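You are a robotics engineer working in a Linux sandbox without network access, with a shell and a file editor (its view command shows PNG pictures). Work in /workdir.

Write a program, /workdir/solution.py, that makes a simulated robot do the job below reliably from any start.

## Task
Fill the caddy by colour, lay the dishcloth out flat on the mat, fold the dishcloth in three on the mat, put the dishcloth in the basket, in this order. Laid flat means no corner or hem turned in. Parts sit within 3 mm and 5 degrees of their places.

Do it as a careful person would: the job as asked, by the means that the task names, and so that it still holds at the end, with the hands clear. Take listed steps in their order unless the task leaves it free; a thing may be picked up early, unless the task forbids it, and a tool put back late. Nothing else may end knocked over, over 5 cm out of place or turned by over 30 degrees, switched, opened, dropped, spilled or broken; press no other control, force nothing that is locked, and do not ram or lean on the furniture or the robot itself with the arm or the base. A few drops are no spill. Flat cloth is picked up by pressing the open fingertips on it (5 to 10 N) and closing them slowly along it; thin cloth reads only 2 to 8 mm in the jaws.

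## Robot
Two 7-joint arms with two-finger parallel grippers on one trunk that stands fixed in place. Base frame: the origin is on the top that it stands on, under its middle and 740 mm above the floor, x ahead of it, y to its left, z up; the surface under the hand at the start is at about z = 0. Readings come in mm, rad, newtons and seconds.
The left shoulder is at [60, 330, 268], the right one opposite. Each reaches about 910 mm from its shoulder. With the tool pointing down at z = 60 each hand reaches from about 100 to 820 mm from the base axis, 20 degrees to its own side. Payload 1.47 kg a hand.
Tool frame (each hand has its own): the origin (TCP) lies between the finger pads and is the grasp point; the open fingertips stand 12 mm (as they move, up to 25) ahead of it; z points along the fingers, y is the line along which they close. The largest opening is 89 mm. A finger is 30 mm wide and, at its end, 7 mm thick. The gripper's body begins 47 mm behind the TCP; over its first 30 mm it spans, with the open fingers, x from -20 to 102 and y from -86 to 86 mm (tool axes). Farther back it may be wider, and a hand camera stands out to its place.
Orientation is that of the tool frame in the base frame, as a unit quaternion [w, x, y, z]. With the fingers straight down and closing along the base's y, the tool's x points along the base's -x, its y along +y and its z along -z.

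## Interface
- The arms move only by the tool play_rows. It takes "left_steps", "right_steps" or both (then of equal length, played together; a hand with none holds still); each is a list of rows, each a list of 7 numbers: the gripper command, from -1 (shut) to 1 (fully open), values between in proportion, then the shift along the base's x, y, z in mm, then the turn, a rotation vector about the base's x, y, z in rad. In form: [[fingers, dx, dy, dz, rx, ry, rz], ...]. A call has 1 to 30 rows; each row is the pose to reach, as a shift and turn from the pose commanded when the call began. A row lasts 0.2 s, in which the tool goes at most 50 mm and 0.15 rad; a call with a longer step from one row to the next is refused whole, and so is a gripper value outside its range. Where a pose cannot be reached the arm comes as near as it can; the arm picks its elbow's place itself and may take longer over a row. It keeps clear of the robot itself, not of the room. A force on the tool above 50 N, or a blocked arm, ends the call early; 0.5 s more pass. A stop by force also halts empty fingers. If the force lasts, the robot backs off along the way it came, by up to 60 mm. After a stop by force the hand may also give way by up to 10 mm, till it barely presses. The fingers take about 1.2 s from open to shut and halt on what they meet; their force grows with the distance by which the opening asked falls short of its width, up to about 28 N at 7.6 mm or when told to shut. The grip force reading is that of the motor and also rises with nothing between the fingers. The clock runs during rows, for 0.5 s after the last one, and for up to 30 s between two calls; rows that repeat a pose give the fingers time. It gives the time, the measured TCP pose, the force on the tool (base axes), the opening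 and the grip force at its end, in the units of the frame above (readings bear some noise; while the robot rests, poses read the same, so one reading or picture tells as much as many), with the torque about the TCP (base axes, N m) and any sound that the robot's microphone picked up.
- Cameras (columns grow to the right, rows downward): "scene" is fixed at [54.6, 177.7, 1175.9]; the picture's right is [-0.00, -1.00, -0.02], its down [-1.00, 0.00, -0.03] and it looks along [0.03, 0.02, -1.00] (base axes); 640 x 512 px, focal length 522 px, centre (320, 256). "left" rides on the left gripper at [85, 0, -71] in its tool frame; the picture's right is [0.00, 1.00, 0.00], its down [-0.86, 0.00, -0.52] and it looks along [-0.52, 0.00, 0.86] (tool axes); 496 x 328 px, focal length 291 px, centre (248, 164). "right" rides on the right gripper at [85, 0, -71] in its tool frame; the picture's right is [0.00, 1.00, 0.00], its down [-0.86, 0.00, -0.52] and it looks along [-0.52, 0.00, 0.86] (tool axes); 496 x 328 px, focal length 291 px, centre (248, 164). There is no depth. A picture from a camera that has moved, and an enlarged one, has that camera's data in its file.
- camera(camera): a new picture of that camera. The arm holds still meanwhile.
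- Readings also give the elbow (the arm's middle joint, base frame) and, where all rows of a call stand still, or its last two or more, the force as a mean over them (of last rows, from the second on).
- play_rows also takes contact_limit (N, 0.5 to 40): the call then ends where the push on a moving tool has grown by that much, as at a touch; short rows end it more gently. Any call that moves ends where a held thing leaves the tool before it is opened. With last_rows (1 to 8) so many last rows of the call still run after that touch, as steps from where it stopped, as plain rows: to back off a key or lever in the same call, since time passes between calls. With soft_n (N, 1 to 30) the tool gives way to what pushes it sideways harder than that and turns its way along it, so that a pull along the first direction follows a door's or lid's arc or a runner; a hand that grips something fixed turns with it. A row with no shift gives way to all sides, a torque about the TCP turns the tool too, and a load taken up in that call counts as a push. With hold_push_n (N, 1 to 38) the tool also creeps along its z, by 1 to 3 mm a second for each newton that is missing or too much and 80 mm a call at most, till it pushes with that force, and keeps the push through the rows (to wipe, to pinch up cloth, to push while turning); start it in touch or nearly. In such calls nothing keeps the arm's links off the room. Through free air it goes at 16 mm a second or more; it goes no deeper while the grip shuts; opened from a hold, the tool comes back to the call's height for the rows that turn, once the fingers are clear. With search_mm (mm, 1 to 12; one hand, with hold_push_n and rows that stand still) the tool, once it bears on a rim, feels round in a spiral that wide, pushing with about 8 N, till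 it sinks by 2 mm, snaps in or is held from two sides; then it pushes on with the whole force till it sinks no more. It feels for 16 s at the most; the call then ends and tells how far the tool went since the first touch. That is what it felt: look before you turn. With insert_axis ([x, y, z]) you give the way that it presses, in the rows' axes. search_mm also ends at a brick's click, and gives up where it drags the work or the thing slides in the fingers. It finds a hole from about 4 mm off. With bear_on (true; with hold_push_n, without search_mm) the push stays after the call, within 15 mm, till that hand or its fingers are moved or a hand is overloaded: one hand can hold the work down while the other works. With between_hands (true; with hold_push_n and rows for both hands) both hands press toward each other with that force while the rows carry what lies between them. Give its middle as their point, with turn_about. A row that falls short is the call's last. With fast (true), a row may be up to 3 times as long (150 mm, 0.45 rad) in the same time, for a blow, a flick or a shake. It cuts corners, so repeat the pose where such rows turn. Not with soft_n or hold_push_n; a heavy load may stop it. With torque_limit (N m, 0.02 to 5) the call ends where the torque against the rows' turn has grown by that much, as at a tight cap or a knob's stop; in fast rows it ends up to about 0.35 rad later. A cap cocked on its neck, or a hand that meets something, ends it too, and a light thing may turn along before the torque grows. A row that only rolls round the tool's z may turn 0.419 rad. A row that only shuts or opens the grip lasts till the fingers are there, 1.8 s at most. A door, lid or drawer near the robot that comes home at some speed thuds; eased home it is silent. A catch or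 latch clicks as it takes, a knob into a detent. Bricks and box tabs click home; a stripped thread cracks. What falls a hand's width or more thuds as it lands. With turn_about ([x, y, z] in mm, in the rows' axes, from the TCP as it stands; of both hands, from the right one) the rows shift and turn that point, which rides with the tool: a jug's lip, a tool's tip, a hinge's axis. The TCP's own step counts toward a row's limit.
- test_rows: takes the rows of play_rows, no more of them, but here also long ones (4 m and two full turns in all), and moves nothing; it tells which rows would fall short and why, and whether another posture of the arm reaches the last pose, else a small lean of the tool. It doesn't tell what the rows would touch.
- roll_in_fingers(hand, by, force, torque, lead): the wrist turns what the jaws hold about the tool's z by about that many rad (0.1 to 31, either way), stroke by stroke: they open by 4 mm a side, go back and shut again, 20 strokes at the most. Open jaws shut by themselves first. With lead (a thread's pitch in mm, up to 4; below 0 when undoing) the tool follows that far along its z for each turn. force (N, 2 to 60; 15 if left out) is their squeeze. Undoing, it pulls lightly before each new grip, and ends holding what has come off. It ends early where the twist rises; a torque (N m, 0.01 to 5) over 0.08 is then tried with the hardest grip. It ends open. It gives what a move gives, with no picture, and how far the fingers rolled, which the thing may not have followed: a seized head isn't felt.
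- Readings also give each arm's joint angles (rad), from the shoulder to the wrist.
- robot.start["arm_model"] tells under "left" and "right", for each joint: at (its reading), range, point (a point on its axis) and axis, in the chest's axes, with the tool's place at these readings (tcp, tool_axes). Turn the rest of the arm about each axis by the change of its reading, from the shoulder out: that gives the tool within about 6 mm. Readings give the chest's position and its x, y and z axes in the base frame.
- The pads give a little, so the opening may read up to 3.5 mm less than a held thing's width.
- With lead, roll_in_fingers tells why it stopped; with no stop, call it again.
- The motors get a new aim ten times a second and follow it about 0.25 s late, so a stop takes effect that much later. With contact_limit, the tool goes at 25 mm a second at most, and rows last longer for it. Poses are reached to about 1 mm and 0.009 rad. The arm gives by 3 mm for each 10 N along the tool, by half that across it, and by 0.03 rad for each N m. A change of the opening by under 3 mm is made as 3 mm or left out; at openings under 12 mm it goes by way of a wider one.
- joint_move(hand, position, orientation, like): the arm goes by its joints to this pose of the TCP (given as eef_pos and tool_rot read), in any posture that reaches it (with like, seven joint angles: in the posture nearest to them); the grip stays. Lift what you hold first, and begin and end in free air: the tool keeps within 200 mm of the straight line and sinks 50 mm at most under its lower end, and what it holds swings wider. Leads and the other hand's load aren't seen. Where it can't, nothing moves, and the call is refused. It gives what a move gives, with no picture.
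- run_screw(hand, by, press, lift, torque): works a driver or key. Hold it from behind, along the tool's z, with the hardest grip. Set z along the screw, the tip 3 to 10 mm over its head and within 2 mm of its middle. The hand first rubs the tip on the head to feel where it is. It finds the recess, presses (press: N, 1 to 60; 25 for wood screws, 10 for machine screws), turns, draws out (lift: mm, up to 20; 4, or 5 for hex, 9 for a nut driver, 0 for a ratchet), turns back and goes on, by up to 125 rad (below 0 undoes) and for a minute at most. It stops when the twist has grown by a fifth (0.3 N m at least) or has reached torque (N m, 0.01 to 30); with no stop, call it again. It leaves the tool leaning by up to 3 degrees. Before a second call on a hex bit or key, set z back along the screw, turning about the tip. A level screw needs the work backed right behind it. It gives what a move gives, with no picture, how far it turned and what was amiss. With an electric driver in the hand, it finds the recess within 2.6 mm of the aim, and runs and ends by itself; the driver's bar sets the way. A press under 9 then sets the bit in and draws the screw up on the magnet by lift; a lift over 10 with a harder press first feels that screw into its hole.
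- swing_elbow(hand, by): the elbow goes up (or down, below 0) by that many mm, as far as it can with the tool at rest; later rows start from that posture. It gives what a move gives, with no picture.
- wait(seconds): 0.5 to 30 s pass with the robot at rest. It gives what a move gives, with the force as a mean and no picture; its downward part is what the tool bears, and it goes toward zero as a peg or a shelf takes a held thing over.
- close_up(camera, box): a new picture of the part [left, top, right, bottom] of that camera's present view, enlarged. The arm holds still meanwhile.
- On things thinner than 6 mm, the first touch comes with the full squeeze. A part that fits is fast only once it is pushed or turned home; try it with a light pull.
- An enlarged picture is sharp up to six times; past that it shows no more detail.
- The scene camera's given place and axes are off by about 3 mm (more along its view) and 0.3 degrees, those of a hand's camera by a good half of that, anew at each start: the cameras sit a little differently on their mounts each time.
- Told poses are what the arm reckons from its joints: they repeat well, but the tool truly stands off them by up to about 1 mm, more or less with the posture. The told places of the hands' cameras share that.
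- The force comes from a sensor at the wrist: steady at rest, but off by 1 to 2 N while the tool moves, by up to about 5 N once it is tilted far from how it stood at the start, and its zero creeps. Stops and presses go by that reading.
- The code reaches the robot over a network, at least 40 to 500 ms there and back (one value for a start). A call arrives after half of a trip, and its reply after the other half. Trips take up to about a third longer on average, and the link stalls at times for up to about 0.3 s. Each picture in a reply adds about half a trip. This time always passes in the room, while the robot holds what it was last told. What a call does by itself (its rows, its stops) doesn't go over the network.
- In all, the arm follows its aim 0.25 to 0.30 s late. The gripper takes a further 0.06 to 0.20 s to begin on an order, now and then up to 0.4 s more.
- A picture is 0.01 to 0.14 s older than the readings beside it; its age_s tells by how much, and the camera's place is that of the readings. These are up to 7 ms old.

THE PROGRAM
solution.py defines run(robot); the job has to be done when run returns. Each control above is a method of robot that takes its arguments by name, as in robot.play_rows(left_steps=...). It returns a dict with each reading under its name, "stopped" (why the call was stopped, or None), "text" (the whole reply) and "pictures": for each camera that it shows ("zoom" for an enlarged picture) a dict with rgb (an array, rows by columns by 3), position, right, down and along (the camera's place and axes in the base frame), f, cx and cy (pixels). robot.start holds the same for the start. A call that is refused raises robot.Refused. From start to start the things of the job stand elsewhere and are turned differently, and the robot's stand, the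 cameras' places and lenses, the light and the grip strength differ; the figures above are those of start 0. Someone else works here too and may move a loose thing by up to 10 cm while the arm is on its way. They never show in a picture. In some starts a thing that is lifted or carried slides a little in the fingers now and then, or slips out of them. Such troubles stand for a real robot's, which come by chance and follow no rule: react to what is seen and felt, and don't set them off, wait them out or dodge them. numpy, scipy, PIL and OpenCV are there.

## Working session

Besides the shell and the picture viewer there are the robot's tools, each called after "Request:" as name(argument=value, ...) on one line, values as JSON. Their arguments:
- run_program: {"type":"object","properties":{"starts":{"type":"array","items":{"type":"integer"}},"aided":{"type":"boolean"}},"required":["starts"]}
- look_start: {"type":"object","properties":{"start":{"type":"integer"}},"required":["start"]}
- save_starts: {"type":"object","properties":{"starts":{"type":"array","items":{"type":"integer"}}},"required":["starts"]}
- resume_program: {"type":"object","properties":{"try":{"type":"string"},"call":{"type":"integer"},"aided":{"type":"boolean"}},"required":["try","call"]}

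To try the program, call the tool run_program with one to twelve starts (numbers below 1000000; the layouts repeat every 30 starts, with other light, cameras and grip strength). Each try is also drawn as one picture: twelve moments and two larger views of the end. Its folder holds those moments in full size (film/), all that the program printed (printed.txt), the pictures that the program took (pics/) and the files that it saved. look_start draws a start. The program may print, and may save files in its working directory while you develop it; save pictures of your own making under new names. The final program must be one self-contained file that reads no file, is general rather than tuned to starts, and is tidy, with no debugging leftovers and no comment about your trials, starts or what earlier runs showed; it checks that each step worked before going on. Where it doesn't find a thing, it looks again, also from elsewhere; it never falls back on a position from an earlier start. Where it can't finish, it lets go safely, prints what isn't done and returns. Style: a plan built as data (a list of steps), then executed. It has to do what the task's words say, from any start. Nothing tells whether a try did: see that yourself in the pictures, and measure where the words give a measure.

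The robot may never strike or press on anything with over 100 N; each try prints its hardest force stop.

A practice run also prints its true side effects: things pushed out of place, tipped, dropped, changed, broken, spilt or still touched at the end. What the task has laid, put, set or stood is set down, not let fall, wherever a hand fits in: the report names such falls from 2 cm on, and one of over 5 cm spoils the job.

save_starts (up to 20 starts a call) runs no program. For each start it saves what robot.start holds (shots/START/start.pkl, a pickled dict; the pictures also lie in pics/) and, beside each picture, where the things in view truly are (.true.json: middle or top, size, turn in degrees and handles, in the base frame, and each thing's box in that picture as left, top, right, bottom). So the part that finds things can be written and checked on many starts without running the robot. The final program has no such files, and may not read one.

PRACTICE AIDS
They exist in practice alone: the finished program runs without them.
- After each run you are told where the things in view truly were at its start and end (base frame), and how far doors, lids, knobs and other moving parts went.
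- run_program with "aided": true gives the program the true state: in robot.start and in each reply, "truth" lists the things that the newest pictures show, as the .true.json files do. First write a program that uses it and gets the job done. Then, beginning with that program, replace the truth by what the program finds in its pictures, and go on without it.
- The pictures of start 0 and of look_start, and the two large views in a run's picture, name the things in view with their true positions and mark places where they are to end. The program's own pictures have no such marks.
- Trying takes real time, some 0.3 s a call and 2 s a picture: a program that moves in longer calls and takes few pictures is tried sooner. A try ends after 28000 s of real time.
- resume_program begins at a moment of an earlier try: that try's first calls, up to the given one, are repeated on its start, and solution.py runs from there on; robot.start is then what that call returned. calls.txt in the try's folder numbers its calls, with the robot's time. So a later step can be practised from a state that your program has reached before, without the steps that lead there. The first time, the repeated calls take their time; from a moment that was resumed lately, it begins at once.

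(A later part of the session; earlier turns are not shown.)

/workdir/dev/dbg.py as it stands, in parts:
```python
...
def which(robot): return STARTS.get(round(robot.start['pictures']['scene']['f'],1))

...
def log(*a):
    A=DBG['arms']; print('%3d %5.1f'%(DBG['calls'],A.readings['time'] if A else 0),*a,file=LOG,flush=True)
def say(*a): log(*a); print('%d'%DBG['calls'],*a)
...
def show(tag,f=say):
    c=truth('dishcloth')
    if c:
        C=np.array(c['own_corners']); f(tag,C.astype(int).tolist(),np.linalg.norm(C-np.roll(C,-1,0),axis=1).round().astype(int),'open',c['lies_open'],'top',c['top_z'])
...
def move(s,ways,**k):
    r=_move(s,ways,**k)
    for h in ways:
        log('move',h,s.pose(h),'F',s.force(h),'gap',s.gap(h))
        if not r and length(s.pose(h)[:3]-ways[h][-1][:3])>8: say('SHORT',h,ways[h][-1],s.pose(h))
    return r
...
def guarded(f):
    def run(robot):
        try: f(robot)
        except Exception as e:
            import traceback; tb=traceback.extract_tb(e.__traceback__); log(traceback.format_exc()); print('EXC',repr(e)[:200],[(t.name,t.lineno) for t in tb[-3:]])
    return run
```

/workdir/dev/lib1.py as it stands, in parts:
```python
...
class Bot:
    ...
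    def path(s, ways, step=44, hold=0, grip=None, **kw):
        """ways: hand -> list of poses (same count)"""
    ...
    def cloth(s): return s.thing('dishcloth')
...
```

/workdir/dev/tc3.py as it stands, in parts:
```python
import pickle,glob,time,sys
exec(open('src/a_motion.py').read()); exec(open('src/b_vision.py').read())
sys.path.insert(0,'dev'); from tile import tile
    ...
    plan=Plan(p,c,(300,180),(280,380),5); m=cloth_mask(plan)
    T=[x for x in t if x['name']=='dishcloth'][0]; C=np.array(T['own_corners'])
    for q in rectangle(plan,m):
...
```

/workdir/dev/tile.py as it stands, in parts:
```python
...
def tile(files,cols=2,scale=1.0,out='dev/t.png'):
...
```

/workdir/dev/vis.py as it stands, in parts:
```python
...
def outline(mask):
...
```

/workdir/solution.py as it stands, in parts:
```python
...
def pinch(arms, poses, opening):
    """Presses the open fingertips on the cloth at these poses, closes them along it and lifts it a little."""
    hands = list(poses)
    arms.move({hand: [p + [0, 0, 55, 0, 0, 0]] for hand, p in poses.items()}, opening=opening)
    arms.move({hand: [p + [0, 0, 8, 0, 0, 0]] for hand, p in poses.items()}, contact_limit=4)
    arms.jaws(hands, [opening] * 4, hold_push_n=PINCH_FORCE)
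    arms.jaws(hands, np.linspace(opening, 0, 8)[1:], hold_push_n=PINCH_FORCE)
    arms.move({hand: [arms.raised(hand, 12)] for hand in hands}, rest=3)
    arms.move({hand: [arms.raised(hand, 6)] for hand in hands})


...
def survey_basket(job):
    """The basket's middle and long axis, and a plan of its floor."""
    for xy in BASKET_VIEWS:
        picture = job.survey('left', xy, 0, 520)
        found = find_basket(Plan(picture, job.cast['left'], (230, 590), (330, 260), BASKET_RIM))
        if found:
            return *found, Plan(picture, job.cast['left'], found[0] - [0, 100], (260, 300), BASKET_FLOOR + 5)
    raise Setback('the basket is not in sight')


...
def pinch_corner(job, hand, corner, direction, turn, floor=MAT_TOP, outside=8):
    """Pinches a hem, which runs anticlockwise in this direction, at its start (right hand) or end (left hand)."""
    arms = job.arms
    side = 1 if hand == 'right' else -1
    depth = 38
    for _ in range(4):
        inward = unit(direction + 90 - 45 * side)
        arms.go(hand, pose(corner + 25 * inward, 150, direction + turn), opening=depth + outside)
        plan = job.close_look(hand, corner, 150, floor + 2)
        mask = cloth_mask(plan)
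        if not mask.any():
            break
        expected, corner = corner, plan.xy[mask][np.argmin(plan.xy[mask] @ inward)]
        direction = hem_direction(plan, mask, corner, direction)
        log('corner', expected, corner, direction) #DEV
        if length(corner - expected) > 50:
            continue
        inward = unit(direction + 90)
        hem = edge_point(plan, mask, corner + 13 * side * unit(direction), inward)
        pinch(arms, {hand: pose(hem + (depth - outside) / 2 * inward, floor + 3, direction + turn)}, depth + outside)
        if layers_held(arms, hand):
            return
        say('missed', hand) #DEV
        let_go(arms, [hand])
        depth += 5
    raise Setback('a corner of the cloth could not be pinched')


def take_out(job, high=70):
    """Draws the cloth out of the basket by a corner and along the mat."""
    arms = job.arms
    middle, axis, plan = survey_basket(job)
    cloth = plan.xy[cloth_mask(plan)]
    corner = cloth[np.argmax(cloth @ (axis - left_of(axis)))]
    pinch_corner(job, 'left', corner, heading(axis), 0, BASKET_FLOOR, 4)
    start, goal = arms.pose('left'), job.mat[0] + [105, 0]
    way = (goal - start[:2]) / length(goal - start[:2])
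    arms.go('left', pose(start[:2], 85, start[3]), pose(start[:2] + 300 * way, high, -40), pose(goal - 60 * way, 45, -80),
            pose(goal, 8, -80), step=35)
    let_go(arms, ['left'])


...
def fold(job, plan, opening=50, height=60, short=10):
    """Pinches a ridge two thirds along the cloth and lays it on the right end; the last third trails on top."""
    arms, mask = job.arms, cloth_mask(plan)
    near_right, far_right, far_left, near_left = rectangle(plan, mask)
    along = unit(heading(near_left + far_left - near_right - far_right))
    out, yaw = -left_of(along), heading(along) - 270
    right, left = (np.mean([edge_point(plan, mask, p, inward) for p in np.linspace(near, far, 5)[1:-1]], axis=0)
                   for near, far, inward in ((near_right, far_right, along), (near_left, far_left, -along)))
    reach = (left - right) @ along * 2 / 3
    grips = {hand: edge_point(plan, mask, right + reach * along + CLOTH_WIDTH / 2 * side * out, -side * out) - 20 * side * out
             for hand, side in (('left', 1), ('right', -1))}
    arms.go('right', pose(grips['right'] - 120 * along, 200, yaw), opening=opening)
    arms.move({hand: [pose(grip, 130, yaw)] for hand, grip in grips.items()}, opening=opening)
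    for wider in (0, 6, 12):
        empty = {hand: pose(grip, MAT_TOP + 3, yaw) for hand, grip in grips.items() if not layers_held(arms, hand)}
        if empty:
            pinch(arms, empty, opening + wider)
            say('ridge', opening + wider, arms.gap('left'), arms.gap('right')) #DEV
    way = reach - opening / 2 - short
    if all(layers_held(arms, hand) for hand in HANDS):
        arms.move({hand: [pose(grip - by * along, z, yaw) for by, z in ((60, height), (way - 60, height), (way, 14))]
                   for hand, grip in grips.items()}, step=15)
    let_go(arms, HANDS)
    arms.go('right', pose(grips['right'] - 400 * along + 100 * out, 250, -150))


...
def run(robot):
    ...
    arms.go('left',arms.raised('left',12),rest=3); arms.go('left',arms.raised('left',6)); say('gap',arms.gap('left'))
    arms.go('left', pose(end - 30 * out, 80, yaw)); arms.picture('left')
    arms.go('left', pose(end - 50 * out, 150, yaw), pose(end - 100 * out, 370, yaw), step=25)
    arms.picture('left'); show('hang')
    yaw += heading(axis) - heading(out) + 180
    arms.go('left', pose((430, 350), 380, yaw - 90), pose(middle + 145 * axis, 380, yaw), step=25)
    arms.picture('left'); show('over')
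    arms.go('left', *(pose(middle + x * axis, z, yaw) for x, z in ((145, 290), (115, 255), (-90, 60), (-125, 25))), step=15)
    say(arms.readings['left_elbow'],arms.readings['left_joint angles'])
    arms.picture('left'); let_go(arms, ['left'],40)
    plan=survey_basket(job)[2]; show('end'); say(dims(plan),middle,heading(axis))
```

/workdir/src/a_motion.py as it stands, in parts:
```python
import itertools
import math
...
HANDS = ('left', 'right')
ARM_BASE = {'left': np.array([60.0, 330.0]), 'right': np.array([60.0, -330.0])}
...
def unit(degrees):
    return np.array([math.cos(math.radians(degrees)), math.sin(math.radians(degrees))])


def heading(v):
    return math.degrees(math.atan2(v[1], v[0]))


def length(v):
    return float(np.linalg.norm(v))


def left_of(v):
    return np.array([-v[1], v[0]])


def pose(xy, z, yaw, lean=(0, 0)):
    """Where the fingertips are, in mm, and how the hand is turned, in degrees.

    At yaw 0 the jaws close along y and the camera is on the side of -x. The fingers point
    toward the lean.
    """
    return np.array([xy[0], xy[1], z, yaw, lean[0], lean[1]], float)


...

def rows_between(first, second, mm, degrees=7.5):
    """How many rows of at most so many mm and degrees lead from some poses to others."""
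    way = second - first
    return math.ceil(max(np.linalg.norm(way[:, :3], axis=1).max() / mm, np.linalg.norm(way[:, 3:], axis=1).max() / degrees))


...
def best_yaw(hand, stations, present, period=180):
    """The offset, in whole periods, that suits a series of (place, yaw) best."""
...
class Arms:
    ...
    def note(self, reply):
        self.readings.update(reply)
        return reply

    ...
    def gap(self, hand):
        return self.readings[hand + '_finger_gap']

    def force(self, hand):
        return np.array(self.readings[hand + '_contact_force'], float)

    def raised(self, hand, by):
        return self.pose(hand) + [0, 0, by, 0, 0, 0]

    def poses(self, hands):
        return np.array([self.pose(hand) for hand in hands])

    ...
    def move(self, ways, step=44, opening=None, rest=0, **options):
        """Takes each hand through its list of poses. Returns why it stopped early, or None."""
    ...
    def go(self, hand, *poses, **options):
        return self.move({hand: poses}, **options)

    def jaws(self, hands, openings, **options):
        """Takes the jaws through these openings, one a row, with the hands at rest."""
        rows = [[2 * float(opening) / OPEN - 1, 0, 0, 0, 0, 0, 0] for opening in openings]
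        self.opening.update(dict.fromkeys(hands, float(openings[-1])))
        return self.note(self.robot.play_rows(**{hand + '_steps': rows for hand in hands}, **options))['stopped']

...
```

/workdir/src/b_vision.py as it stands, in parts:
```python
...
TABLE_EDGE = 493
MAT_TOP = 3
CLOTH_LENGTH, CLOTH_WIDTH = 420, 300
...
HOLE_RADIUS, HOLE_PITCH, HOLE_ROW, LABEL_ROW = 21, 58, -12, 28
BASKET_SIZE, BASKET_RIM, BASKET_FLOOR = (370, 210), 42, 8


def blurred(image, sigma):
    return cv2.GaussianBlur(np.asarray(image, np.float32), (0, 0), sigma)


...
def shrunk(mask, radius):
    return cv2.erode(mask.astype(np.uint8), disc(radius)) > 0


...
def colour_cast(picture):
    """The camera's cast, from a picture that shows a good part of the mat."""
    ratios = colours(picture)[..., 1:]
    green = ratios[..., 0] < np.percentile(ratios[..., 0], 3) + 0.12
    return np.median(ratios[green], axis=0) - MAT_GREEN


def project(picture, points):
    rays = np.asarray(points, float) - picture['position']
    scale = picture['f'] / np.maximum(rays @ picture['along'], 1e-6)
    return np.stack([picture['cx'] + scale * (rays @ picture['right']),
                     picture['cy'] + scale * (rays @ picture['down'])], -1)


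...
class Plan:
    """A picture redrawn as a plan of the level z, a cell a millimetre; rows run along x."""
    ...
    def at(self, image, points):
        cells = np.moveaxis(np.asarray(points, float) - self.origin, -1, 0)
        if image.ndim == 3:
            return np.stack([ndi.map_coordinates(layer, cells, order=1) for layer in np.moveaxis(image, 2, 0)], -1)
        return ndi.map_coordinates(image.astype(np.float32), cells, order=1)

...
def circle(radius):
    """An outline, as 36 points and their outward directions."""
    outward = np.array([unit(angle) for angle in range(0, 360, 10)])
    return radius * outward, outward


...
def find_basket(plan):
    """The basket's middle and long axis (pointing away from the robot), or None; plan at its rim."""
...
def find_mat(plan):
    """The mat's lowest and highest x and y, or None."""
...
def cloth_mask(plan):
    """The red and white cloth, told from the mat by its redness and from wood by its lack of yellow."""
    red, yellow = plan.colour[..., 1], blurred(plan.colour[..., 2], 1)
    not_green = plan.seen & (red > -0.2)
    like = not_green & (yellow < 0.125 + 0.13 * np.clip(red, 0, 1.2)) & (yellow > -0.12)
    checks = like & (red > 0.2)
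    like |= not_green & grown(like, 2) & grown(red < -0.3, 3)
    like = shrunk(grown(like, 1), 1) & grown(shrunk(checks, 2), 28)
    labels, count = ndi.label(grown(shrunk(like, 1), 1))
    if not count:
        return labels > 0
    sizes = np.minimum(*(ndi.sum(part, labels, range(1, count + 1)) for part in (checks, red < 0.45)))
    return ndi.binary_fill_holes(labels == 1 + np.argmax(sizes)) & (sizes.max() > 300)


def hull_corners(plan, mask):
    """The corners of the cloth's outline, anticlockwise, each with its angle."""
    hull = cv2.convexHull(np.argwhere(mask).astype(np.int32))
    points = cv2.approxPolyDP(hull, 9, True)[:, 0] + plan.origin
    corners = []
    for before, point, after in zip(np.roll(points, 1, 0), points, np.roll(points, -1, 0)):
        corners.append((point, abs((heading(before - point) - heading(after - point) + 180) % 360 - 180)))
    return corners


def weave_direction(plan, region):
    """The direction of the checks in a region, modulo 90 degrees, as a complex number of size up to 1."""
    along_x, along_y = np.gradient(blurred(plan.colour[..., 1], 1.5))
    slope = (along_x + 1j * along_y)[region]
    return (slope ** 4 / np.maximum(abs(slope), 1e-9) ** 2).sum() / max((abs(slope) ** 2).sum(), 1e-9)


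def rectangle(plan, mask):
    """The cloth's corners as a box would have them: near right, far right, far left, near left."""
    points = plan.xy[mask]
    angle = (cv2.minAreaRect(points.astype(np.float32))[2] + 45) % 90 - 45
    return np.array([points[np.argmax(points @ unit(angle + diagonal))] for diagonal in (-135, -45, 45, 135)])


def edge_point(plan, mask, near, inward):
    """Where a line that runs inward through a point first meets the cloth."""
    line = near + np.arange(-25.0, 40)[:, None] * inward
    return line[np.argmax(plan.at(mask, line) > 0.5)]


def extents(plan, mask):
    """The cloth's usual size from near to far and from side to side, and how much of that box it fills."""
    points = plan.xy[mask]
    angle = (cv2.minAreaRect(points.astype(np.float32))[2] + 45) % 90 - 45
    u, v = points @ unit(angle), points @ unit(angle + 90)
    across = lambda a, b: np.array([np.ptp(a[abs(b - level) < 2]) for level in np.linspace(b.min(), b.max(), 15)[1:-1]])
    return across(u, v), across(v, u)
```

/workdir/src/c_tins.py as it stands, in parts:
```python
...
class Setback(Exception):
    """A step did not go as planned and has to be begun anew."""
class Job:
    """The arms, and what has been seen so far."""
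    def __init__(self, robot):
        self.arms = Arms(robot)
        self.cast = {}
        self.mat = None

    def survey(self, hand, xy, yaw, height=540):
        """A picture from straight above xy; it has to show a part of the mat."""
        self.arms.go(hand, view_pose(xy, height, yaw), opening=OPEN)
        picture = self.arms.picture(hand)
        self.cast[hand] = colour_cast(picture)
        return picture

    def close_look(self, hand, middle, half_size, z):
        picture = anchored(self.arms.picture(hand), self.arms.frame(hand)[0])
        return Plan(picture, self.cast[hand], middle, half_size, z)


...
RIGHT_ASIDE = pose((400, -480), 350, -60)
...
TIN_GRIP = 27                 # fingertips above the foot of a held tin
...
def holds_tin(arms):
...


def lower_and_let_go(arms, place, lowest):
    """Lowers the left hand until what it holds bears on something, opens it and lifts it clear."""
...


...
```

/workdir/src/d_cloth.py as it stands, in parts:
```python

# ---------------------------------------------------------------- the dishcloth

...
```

```bash
cd /workdir; python3 - <<'EOF'
s=open('src/b_vision.py').read()
i=s.index('def hull_corners')
s=s[:i]+'''def hull_corners(plan, mask):
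    """The corners of the cloth's outline."""
    hull = cv2.convexHull(np.argwhere(mask).astype(np.int32))
    points = cv2.approxPolyDP(hull, 9, True)[:, 0] + plan.origin
    corners = []
    for before, point, after in zip(np.roll(points, 1, 0), points, np.roll(points, -1, 0)):
        first, second = unit(heading(point - before)), unit(heading(point - after))
        corners.append(Corner(point, unit(heading(first + second)), abs(turn_between(first, second))))
    return corners


def weave_offset(plan, mask, point, direction):
    """By how many degrees the checks near a point are turned from a direction, from -45 to 45."""
    near = shrunk(mask, 4) & (np.linalg.norm(plan.xy - point, axis=2) < 75)
    along_x, along_y = np.gradient(blurred(plan.colour[..., 1], 1.5))
    slope = (along_x + 1j * along_y)[near]
    weave = math.degrees(np.angle((slope ** 4 / np.maximum(abs(slope), 1e-9) ** 2).sum())) / 4
    return (weave - heading(direction) + 45) % 90 - 45


def spreading_corners(plan, mask):
    """A right and a left corner to hang the cloth by, or None; best are the ends of a long hem that faces away."""
    def cost(pair):
        span = pair[1].point - pair[0].point
        beyond = ((plan.xy[mask] - pair[0].point) @ left_of(span) < 0).mean()
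        skew = sum(abs(weave_offset(plan, mask, corner.point, span)) for corner in pair)
        blunt = sum(max(0, corner.angle - 100) for corner in pair)
        return 60 * beyond + skew + blunt / 2 + max(0, abs(length(span) - 410) - 20) / 5
    def can_be_held(right, left):
        span = left.point - right.point
        return (length(span) > 350 and span[1] > 0.6 * length(span) and can_pinch('right', right.point)
                and (can_pinch('left', left.point) or left.point[0] > 200 and right.point[0] > 270 and length(span) < 440))
    corners = [corner for corner in hull_corners(plan, mask) if corner.angle < 145 and corner.point[0] < TABLE_EDGE - 5]
    pairs = [pair for pair in itertools.permutations(corners, 2) if can_be_held(*pair)]
    spreading_corners.s = [(round(cost(p)), p[0].point, p[1].point) for p in sorted(pairs, key=cost)] #DEV
    return min(pairs, key=cost, default=None)


def edge_point(plan, mask, near, inward):
    """Where a line that runs inward through a point first meets the cloth."""
    line = near + np.arange(-25.0, 40)[:, None] * inward
    return line[np.argmax(plan.at(mask, line) > 0.5)]


class Sheet:
    """The cloth as seen in a plan, measured as the oblong that it should be."""

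    def __init__(self, plan):
        self.plan, self.mask = plan, cloth_mask(plan)
        self.points = plan.xy[self.mask]
        self.area = len(self.points) / (CLOTH_LENGTH * CLOTH_WIDTH)

    def direction(self):
        return (cv2.minAreaRect(self.points.astype(np.float32))[2] + 45) % 90 - 45

    def corners(self):
        """Near right, far right, far left, near left."""
        return [self.points[np.argmax(self.points @ unit(self.direction() + diagonal))] for diagonal in (-135, -45, 45, 135)]

    def bluntness(self):
        """The cloth's area within 20 mm of the bluntest corner's tip; a square corner has 400 square mm."""
        depths = [self.points @ unit(self.direction() + diagonal) for diagonal in (-135, -45, 45, 135)]
        return max((depth > depth.max() - 20).sum() for depth in depths)

    def extents(self):
        """The cloth's size from near to far, and from side to side, each at several places."""
        u, v = self.points @ unit(self.direction()), self.points @ unit(self.direction() + 90)
        def across(a, b):
            return np.array([np.ptp(a[abs(b - level) < 2]) for level in np.linspace(b.min() + 30, b.max() - 30, 11)])
        return across(u, v), across(v, u)

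    def share_within(self, middle, axis, size):
        offsets = (self.points - middle) @ np.array([axis, left_of(axis)]).T
        return (abs(offsets) < np.divide(size, 2)).all(1).sum() / max(len(offsets), 1)

    def matches(self, plan):
        """Whether another plan shows the cloth in the same place."""
        differs = (cloth_mask(plan) != (self.plan.at(self.mask, plan.xy) > 0.5)) & plan.seen
        return shrunk(differs, 7).sum() < 300
'''
s=s.replace('''BASKET_SIZE, BASKET_RIM, BASKET_FLOOR = (370, 210), 42, 8
''','''BASKET_SIZE, BASKET_RIM, BASKET_FLOOR = (370, 210), 42, 8

Corner = collections.namedtuple('Corner', 'point outward angle')
''')
open('src/b_vision.py','w').write(s)
s=open('src/a_motion.py').read()
s=s.replace('import itertools','import collections\nimport itertools')
s=s.replace('''def pose(xy, z, yaw, lean''','''def turn_between(first, second):
    return (heading(second) - heading(first) + 180) % 360 - 180


def pose(xy, z, yaw, lean''')
s=s.replace('''def rows_between(''','''def can_pinch(hand, xy):
    """Whether the hand reaches a place on the table with its fingers pointing straight down."""
    return 270 < length(xy - ARM_BASE[hand]) < 690


def rows_between(''')
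open('src/a_motion.py','w').write(s)
EOF
cat > dev/tp1.py <<'EOF'
import pickle,glob,time,sys,os
sys.path.insert(0,'dev'); from tile import tile
exec(open('src/a_motion.py').read()); exec(open('src/b_vision.py').read())
np.set_printoptions(precision=0,suppress=True,linewidth=220)
ims=[]
for f in sys.argv[1:]:
    p,t=pickle.load(open(f,'rb')); c=colour_cast(p)
    plan=Plan(p,c,(300,180),(280,380),5); S=Sheet(plan); m=S.mask
    if S.area<0.1: continue
    a,b=S.extents()
    flat=S.area>0.93 and a.min()>279 and b.min()>395 and S.bluntness()<750
    if flat and not os.environ.get('ALL'): continue
    pair=spreading_corners(plan,m)
    px=lambda q:tuple(int(v) for v in project(p,np.r_[q[:2],5]))
    im=p['rgb'][...,::-1].copy()
    for k in hull_corners(plan,m): cv2.circle(im,px(k.point),3,(255,255,0),-1)
    if t:
        for q in [x for x in t if x['name']=='dishcloth'][0]['own_corners']: cv2.circle(im,px(q),6,(255,0,255),1)
    if pair: cv2.line(im,px(pair[0].point),px(pair[1].point),(0,255,255),2)
    im=im[:,100:360].copy(); cv2.putText(im,f[5:8]+' '+f.split('/')[1][9:]+' '+f.split('/')[2][:3]+' '+str([q[0] for q in spreading_corners.s[:3]]),(3,14),0,0.42,(0,255,255),1)
    cv2.putText(im,'%.2f %d %d %d'%(S.area,a.min(),b.min(),S.bluntness()),(3,320),0,0.42,(255,0,0),1); ims.append(im)
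tile(ims,7,1.0 if len(ims)<22 else 0.85); print(len(ims))
EOF
python3 dev/tp1.py runs/028_start*/*survey_mat_r.pkl runs/030_start*/*survey_mat_r.pkl
```

```text
25
```

View /workdir/dev/t.png

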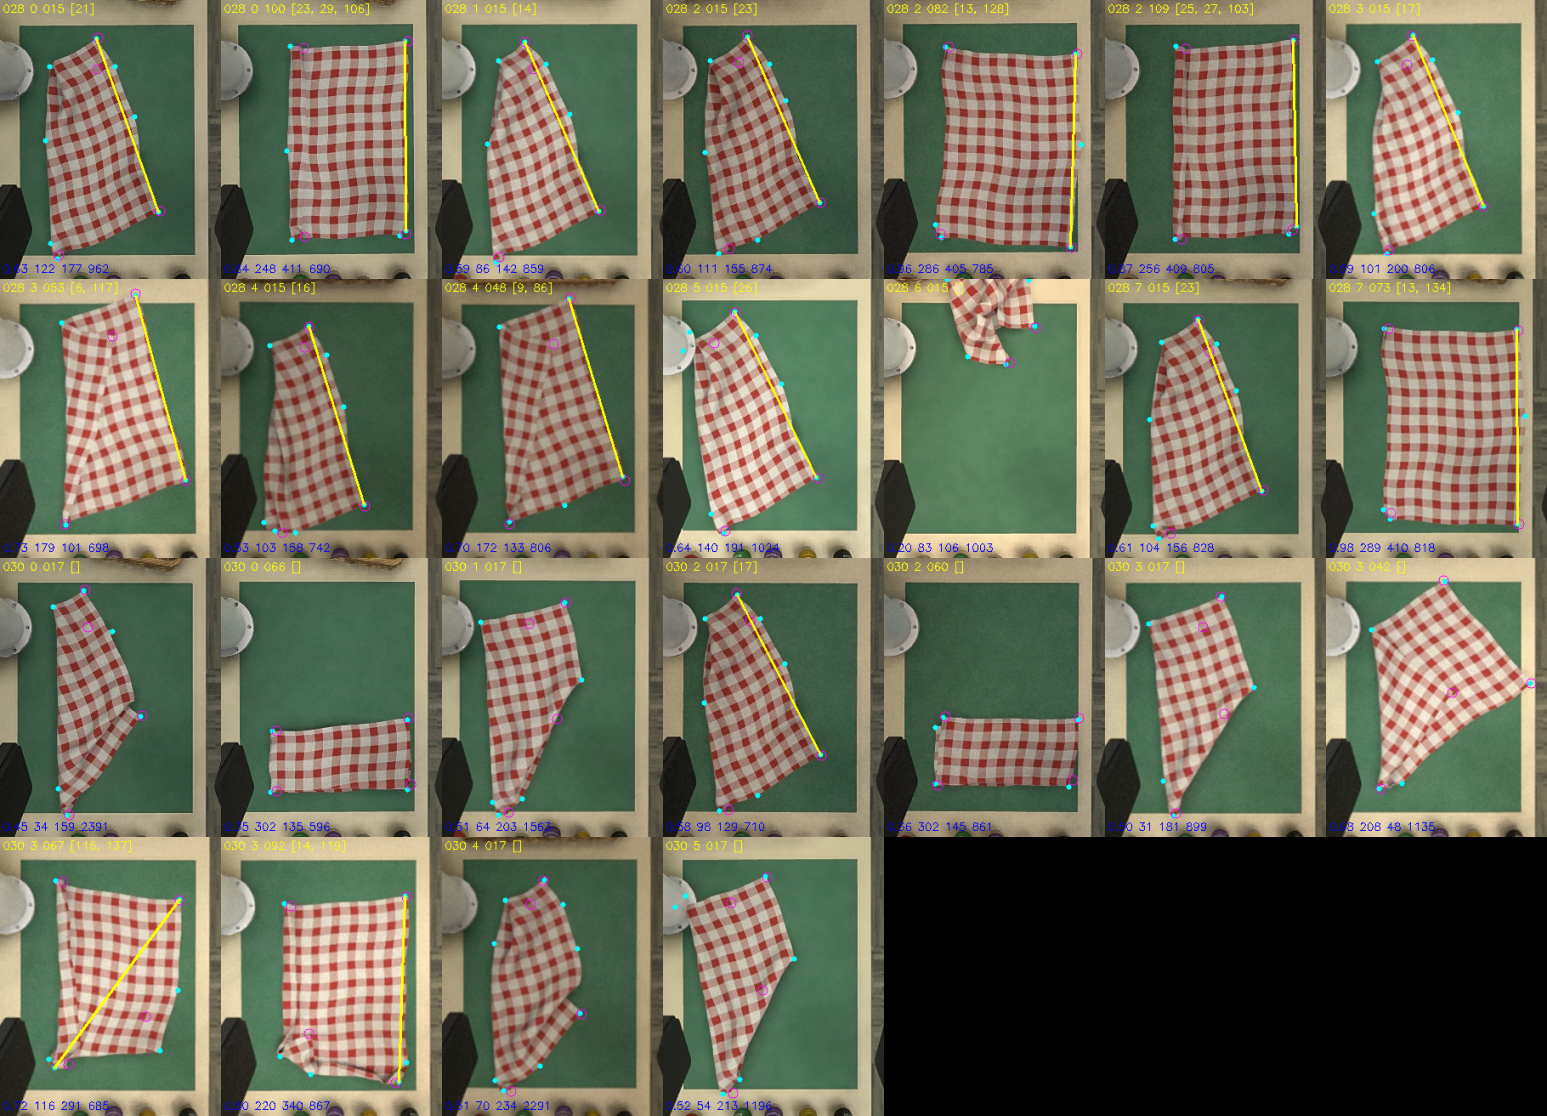

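```bash
cd /workdir; python3 - <<'EOF'
s=open('src/b_vision.py').read()
s=s.replace("""    not_green = plan.seen & (red > -0.2)
""","""    not_green = plan.seen & (red > -0.2) & (np.linalg.norm(plan.xy - ARM_BASE['left'], axis=2) > 72)
""")
open('src/b_vision.py','w').write(s)
s=open('src/c_tins.py').read()
s=s.replace("""        self.mat = None
""","""        self.mat = None
        self.sheet = None
""")
open('src/c_tins.py','w').write(s)
EOF
cat > src/d_cloth.py <<'EOF'


# ---------------------------------------------------------------- the dishcloth

MAT_VIEWS = [((320, 180), -90), ((340, 140), -110), ((300, 220), -75)]
BASKET_VIEWS = [(230, 590), (300, 540), (200, 650)]
LEFT_ASIDE = pose((380, 560), 220, -140)
SPREAD_YAW = {'left': -270, 'right': -90}
PINCH_FORCE = 7
RIDGE_OPENING = 54
AHEAD = np.array([1.0, 0])


def survey_mat(job):
    """The cloth as it lies on the mat; the mat's own place is noted on the way."""
    job.arms.go('left', LEFT_ASIDE)
    for xy, yaw in MAT_VIEWS:
        picture = job.survey('right', xy, yaw)
        plan = Plan(picture, job.cast['right'], (300, 180), (280, 380), MAT_TOP + 2)
        if job.mat is None:
            job.mat = find_mat(plan)
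        if job.mat is not None:
            job.sheet = Sheet(plan)
            return job.sheet
    raise Setback('the mat is not in sight')


def survey_basket(job):
    """The basket's middle and long axis, and the cloth in or beside it."""
    for xy in BASKET_VIEWS:
        picture = job.survey('left', xy, 0, 520)
        found = find_basket(Plan(picture, job.cast['left'], (230, 590), (330, 260), BASKET_RIM))
        if found:
            return *found, Sheet(Plan(picture, job.cast['left'], found[0] - [0, 100], (260, 300), BASKET_FLOOR + 5))
    raise Setback('the basket is not in sight')


def holds_cloth(arms, hand):
    return arms.opening[hand] == 0 and 0.7 < arms.gap(hand) < 14


def carry(arms, ways, step=30):
    if arms.move(ways, step=step) or not all(holds_cloth(arms, hand) for hand in ways):
        raise Setback('the cloth slipped out of the fingers or the way was blocked')


def let_go(arms, hands, opening=30):
    arms.jaws(hands, [opening / 2, opening])
    arms.move({hand: [arms.raised(hand, 80)] for hand in hands})


def pinch(arms, poses, opening):
    """Presses the open fingertips on the cloth at these poses, closes them along it and lifts it a little."""
    hands = list(poses)
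    arms.move({hand: [p + [0, 0, 55, 0, 0, 0]] for hand, p in poses.items()}, opening=opening)
    arms.move({hand: [p + [0, 0, 8, 0, 0, 0]] for hand, p in poses.items()}, contact_limit=4)
    if all(arms.pose(hand)[2] < p[2] + 20 for hand, p in poses.items()):
        arms.jaws(hands, [opening] * 4, hold_push_n=PINCH_FORCE)
        arms.jaws(hands, np.linspace(opening, 0, 8)[1:], hold_push_n=PINCH_FORCE)
        arms.move({hand: [arms.raised(hand, 18)] for hand in hands}, rest=3)


def pinch_corner(job, hand, corner, yaw, across=None, floor=MAT_TOP, outside=8, by_weave=True):
    """Pinches a corner after a close look at it, at about this yaw.

    The jaws close across one of its hems, which faces that way, or else along the corner's own direction.
    """
    arms, (point, outward, _) = job.arms, corner
    depth = 46 - outside
    for _ in range(4):
        closing = outward if across is None else across
        yaw = heading(closing) + 90 + best_yaw(hand, [(point, heading(closing) + 90)], yaw)
        arms.go(hand, pose(point - 25 * outward, 150, yaw), opening=depth + outside)
        sheet = Sheet(job.close_look(hand, point, 130, floor + 2))
        if not sheet.area:
            break
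        expected, point = point, sheet.points[np.argmax(sheet.points @ outward)]
        log('corner', expected, point) #DEV
        if not can_pinch(hand, point, 15):
            break
        if length(point - expected) > 50:
            continue
        edge = point
        if across is not None:
            turn = weave_offset(sheet.plan, sheet.mask, point, across) if by_weave else 0
            closing, yaw = unit(heading(across) + turn), yaw + turn
            along = -np.sign(outward @ left_of(across)) * left_of(closing)
            edge = edge_point(sheet.plan, sheet.mask, point + 13 * along, -closing)
        pinch(arms, {hand: pose(edge - (depth - outside) / 2 * closing, floor + 3, yaw, job.tilt * -closing)}, depth + outside)
        if holds_cloth(arms, hand):
            return
        say('missed', hand, arms.gap(hand), arms.pose(hand)) #DEV
        let_go(arms, [hand])
        depth, outside = depth + 9, outside - 6
    raise Setback('a corner of the cloth could not be pinched')


def take_out(job):
    """Draws the cloth out of the basket by a corner and along the mat."""
    arms = job.arms
    middle, axis, sheet = survey_basket(job)
    if sheet.area < 0.05:
        raise Setback('the cloth is not in sight')
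    if sheet.share_within(middle, axis, BASKET_SIZE) > 0.97:
        outward = unit(heading(axis) - 45)
        corner = Corner(sheet.points[np.argmax(sheet.points @ outward)], outward, 90)
        pinch_corner(job, 'left', corner, heading(axis), -left_of(axis), BASKET_FLOOR, 4, by_weave=False)
    else:
        corner = min(free_corners(sheet, 'left'), key=lambda corner: corner.point[1] + corner.angle)
        pinch_corner(job, 'left', corner, -40)
    start, goal = arms.pose('left'), job.mat[0] + [97, 6]
    way = (goal - start[:2]) / length(goal - start[:2])
    carry(arms, {'left': [pose(start[:2], job.high + 15, start[3]), pose(0.58 * start[:2] + 0.42 * goal, job.high, start[3] / 2 - 40),
                          pose(goal - 60 * way, 45, -80), pose(goal, 8, -80)]}, 35)
    let_go(arms, ['left'])


def free_corners(sheet, hand):
    corners = [corner for corner in hull_corners(sheet.plan, sheet.mask)
               if can_pinch(hand, corner.point) and corner.point[0] < TABLE_EDGE - 5]
    if not corners:
        raise Setback('no corner of the cloth is within reach')
    return corners


def trail(job, hand):
    """Lifts the cloth by the point that a hand holds and lays it out along the mat."""
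    arms, ((_, right), (far, left)) = job.arms, job.mat
    if hand == 'left':
        first, last = pose((far - 70, left + 50), 480, -180), pose((far - 130, right + 10), 15, -180)
    else:
        arms.go('left', LEFT_ASIDE)
        first, last = pose((far - 70, right + 40), 420, -135), pose((far - 120, left - 190), 15, -135)
    arms.go(hand, pose(arms.pose(hand)[:2], max(arms.pose(hand)[2], 200), arms.yaw[hand]), first,
            np.r_[0.8 * last[:2] + 0.2 * first[:2], 70, last[3:]], last, step=35)
    let_go(arms, [hand], 50)


def grip_corners(job, right, left):
    """Takes two corners; the right hand draws the cloth outward first where the left one lies too near its arm."""
    arms = job.arms
    def across(corner):
        return -left_of(unit(heading(left.point - right.point))) if 65 < corner.angle < 125 else None
    pinch_corner(job, 'right', right, SPREAD_YAW['right'], across(right))
    if not can_pinch('left', left.point):
        goal, span = np.array([job.mat[1][0] + 80, job.mat[0][1]]), length(left.point - right.point)
        carry(arms, {'right': [arms.raised('right', 40), pose(goal, 60, heading(left.point - goal) - 180)]}, 25)
        way = unit(heading(left.point - goal))
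        right = right._replace(point=goal)
        left = left._replace(point=goal + way * min(length(left.point - goal), span + 40), outward=unit(heading(way) - 45))
    pinch_corner(job, 'left', left, SPREAD_YAW['left'], across(left))


def spread(job):
    """Hangs the cloth between both hands beyond the table's edge and draws it back on to the mat."""
    arms = job.arms
    edge, middle = job.mat[1][0], job.mat[:, 1].mean() - 20

    def through(span, *stations):
        carry(arms, {hand: [pose((edge + x, middle + side * span / 2), z, SPREAD_YAW[hand]) for x, z in stations]
                     for hand, side in (('left', 1), ('right', -1))})

    span = length(arms.pose('left')[:2] - arms.pose('right')[:2]) - 10
    carry(arms, {hand: [arms.raised(hand, 60)] for hand in HANDS})
    through(span, (-20, 330))
    arms.go('right', arms.pose('right') - [0, 520 - span, 0, 0, 0, 0], step=5, contact_limit=2)
    span = arms.pose('left')[1] - arms.pose('right')[1] - 8
    log('span', span) #DEV
    if span < 320 or not all(holds_cloth(arms, hand) for hand in HANDS):
        raise Setback('the cloth does not hang wide between the hands')
    through(span, (70, 320), (70, 150), (0, 60), (-140, 45), (-273, 24))
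    held = arms.poses(HANDS)
    let_go(arms, HANDS, 60)
    if job.pat: #DEV
        show('before pat') #DEV
        arms.move({hand: [p + [-20, 5 * side, 40, 0, 0, 0]] for hand, p, side in zip(HANDS, held, (1, -1))}, opening=0, rest=2) #DEV
        for hand in HANDS: #DEV
            arms.go(hand, arms.raised(hand, -62), contact_limit=3) #DEV
        arms.move({hand: [arms.raised(hand, 80)] for hand in HANDS}, opening=30) #DEV


def lay_flat(job):
    """One move toward a flat cloth, chosen by how it lies."""
    sheet, job.sheet = job.sheet or survey_mat(job), None
    if sheet.area < 0.08 or sheet.points[:, 1].max() > job.mat[1][1] + 45:
        job.arms.go('right', RIGHT_ASIDE)
        return take_out(job)
    pair = spreading_corners(sheet.plan, sheet.mask)
    say('pairs', spreading_corners.s[:2]) #DEV
    if pair:
        grip_corners(job, *pair)
        return spread(job)
    middle = sheet.points.mean(0)
    job.arms.go('right', RIGHT_ASIDE)
    pinch_corner(job, 'left', max(free_corners(sheet, 'left'), key=lambda c: length(c.point - middle) - c.angle), -180)
    trail(job, 'left')


def lies_on_mat(job, sheet):
    return sheet.share_within(job.mat.mean(0), AHEAD, job.mat[1] - job.mat[0] + 10) > 0.98


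def cloth_is_flat(job):
    sheet = job.sheet or survey_mat(job)
    if sheet.area < 0.93:
        return False
    widths, lengths = sheet.extents()
    return (widths.min() > 0.93 * CLOTH_WIDTH and lengths.min() > 0.94 * CLOTH_LENGTH and sheet.bluntness() < 780
            and lies_on_mat(job, sheet))


def fold(job):
    """Pinches a ridge two thirds along the cloth and lays it on the right end; the last third trails on top."""
    arms, sheet, job.sheet = job.arms, job.sheet, None
    near_right, far_right, far_left, near_left = sheet.corners()
    along = unit(heading(near_left + far_left - near_right - far_right))
    out, yaw = -left_of(along), heading(along) - 270
    right, left = (np.mean([edge_point(sheet.plan, sheet.mask, p, inward) for p in np.linspace(near, far, 5)[1:-1]], axis=0)
                   for near, far, inward in ((near_right, far_right, along), (near_left, far_left, -along)))
    reach = (left - right) @ along * 2 / 3
    grips = {hand: edge_point(sheet.plan, sheet.mask, right + reach * along + CLOTH_WIDTH / 2 * side * out, -side * out)
             - inside * side * out for hand, side, inside in (('left', 1, 22), ('right', -1, 36))}
    arms.go('right', pose(grips['right'] - 120 * along, 200, yaw), opening=RIDGE_OPENING)
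    arms.move({hand: [pose(grip, 150, yaw)] for hand, grip in grips.items()}, opening=RIDGE_OPENING)
    if not sheet.matches(job.close_look('left', grips['left'], 200, MAT_TOP + 2)):
        raise Setback('the cloth is no longer where it was')
    for wider in (0, 6, 12):
        empty = {hand: pose(grip, MAT_TOP + 3, yaw) for hand, grip in grips.items() if not holds_cloth(arms, hand)}
        if empty:
            pinch(arms, empty, RIDGE_OPENING + wider)
            if wider: say('ridge', wider, arms.gap('left'), arms.gap('right')) #DEV
    way = reach - RIDGE_OPENING / 2 - 10
    if all(holds_cloth(arms, hand) for hand in HANDS):
        arms.move({hand: [pose(grip - by * along, z, yaw) for by, z in ((60, 60), (way - 60, 60), (way, 14))]
                   for hand, grip in grips.items()}, step=15)
    let_go(arms, HANDS)
    arms.go('right', pose(grips['right'] - 400 * along + 100 * out, 250, -150))


def is_third(sheet, tolerance):
    """Whether the cloth lies as an oblong of its whole width and a third of its length."""
    if abs(3 * sheet.area - 1.05) > tolerance:
        return False
    widths, thirds = sheet.extents()
    return (abs(np.median(widths) / CLOTH_WIDTH - 1) < tolerance / 2
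            and abs(3 * thirds / CLOTH_LENGTH - 1.03).max() < tolerance)


def cloth_is_folded(job):
    sheet = job.sheet or survey_mat(job)
    return is_third(sheet, 0.14) and lies_on_mat(job, sheet)


def put_in_basket(job):
    """Takes all three layers at a corner, lets them hang, and lays them down from corner to corner of the basket."""
    arms, sheet, job.sheet = job.arms, job.sheet, None
    near_right, far_right, far_left, near_left = sheet.corners()
    out = unit(heading(far_right + far_left - near_right - near_left))
    arms.go('right', RIGHT_ASIDE)
    middle, axis, _ = survey_basket(job)
    arms.go('left', pose((400, 300), 250, -90))
    job.tilt = job.packet_tilt #DEV
    pinch_corner(job, 'left', Corner(far_left, unit(heading(out) + 45), 90), -90, out, MAT_TOP + 3, by_weave=False)
    job.tilt = 0 #DEV
    say('packet gap', arms.gap('left')) #DEV
    diagonal = unit(heading(axis) - 22)
    hang = far_left + 0.4 * (near_right - far_left)
    carry(arms, {'left': [pose(0.7 * far_left + 0.3 * hang, 150, arms.yaw['left']), pose(hang, 400, -90)]}, 25)
    arms.picture('left'); show('hang') #DEV
    carry(arms, {'left': [pose(middle + 160 * diagonal, 400, heading(diagonal) - 90)]}, 25)
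    found = find_basket(job.close_look('left', middle, 260, BASKET_RIM))
    log('basket again', middle, axis, found) #DEV
    if found and length(found[0] - middle) > 15:
        middle, axis = found
        diagonal = unit(heading(axis) - 22)
    carry(arms, {'left': [pose(middle + x * diagonal, z, heading(diagonal) - 90, -lean * diagonal)
                          for x, z, lean in ((160, 400, 0), (160, 320, 0), (125, 275, 0), (0, 155, 10))]}, 15)
    if job.swing: #DEV
        arms.note(arms.robot.swing_elbow(hand='left', by=100)); log('swung', arms.readings['left_joint angles']) #DEV
    carry(arms, {'left': [pose(middle - 100 * diagonal, 55, heading(diagonal) - 90, -20 * axis),
                          pose(middle - 140 * diagonal, 26, heading(axis) - 90, -20 * axis)]}, 15)
    arms.picture('left') #DEV
    arms.jaws(['left'], [25, 50])
    arms.go('left', arms.raised('left', 40), pose(middle + 100 * axis, 200, -90))


def cloth_is_in_basket(job):
    middle, axis, sheet = survey_basket(job)
    return is_third(sheet, 0.35) and sheet.share_within(middle, axis, np.subtract(BASKET_SIZE, 15)) > 0.99
EOF
cat > src/e_plan.py <<'EOF'


# ---------------------------------------------------------------- the plan

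Step = collections.namedtuple('Step', 'name act is_done tries needs_previous')

PLAN = [
    Step('find the mat', survey_mat, lambda job: job.mat is not None, 2, False),
    Step('fill the caddy by colour', fill_caddy, caddy_is_full, 10, False),
    Step('lay the dishcloth out flat', lay_flat, cloth_is_flat, 20, False),
    Step('fold the dishcloth in three', fold, cloth_is_folded, 5, True),
    Step('put the dishcloth in the basket', put_in_basket, cloth_is_in_basket, 4, True),
]


def put_down(job):
    """Sets down whatever the hands still hold, and leaves them open."""
    arms = job.arms
    if arms.opening['left'] == 0 and holds_tin(arms):
        lower_and_let_go(arms, arms.pose('left')[:2], TIN_GRIP - 4)
    holding = [hand for hand in HANDS if holds_cloth(arms, hand)][:1]
    for hand in HANDS:
        if arms.opening[hand] == 0 and hand not in holding:
            let_go(arms, [hand], 50)
    if holding == ['left']:
        arms.go('right', RIGHT_ASIDE)
    for hand in holding:
        trail(job, hand)


def succeeds(job, *actions):
    """Does these in turn and returns the last one's answer; after a setback the hands are emptied."""
    try:
        return [action(job) for action in actions][-1]
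    except (Setback, job.arms.robot.Refused) as setback:
        print('Setback:', setback)
        put_down(job)
        return False


def run(robot):
    job = Job(robot)
    tries = collections.Counter()
    at = 0
    while at < len(PLAN) and tries[at] < PLAN[at].tries:
        tries[at] += 1
        if succeeds(job, PLAN[at].act, PLAN[at].is_done):
            print('Done:', PLAN[at].name)
            at += 1
            continue
        while PLAN[at].needs_previous and not succeeds(job, PLAN[at - 1].is_done):
            at -= 1
    for step in PLAN[at:]:
        print('Not done:', step.name)
EOF
python3 - <<'EOF'
s=open('/workdir/src/a_motion.py').read()
s=s.replace('''def can_pinch(hand, xy):
    """Whether the hand reaches a place on the table with its fingers pointing straight down."""
    return 270 < length(xy - ARM_BASE[hand]) < 690''','''def can_pinch(hand, xy, slack=0):
    """Whether the hand reaches a place on the table with its fingers pointing straight down."""
    return 280 - slack < length(xy - ARM_BASE[hand]) < 680 + slack''')
open('/workdir/src/a_motion.py','w').write(s)
s=open('/workdir/dev/dbg.py').read()
s=s.replace("log('move',h,s.pose(h),'F',s.force(h),'gap',s.gap(h))","log('move',h,s.pose(h),'F',s.force(h),'gap',s.gap(h),'q',' '.join('%.2f'%q for q in s.readings[h+'_joint angles']))")
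s+='''
def dims(S):
    if S.area<0.1: return S.area
    a,b=S.extents(); return [int(q) for q in (a.min(),np.median(a),a.max(),b.min(),np.median(b),b.max(),S.bluntness())],round(S.area,2)
def DEV(job,tag,hole): say(tag)
_sm,_sb=survey_mat,survey_basket
def survey_mat(job):
    S=_sm(job)
    if S.area>0.08: show(str(dims(S)))
    return S
def survey_basket(job):
    r=_sb(job)
    if DBG.get('laid') and r[2].area>0.05: show('B '+str(dims(r[2])))
    DBG['laid']=True
    return r
_Job=Job.__init__
def job_init(s,robot):
    _Job(s,robot); s.tilt=0; s.high=70; s.pat=False; s.swing=False; s.packet_tilt=3; variants(s,which(robot))
Job.__init__=job_init
def variants(job,v): pass
'''
open('/workdir/dev/dbg.py','w').write(s)
EOF
cat > mk.sh <<'EOF'
#!/bin/bash
cd /workdir; cat src/a_motion.py src/b_vision.py src/c_tins.py src/d_cloth.py src/e_plan.py dev/dbg.py dev/$1.py > solution.py; python3 -m pyflakes solution.py 2>/dev/null | grep -i undefined; python3 -c "import solution"; rm -f log.txt
EOF
cat > dev/x5.py <<'EOF'
def variants(job,v):
    job.high=[70,100,130][v%3]; job.pat=v%2==1; job.swing=v//2%2==1; job.packet_tilt=[3,0][v//4%2]
    say('high',job.high,'pat',job.pat,'swing',job.swing,'tilt',job.packet_tilt)
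PLAN=[PLAN[0],PLAN[2]._replace(tries=6),PLAN[3]._replace(tries=1),PLAN[4]._replace(tries=1)]
_ib=put_in_basket
def last(job):
    try: _ib(job); say('in basket',cloth_is_in_basket(job))
    except Setback as e: say(e); survey_basket(job)
PLAN[3]=PLAN[3]._replace(act=last,is_done=lambda job:True)
run=guarded(run)
EOF
./mk.sh x5; grep -n "find_mat" -A7 src/b_vision.py | head -12
```

```text
242:def find_mat(plan):
243-    """The mat's lowest and highest x and y, or None."""
244-    green = largest_part(grown(shrunk(plan.likeness(MAT_GREEN, 0.2) > 0.5, 2), 2) | cloth_mask(plan))
245-    green &= plan.colour[..., 1] < -0.25
246-    if green.sum() < 20000:
247-        return None
248-    return np.percentile(plan.xy[green], [0.1, 99.9], axis=0)
249-
```

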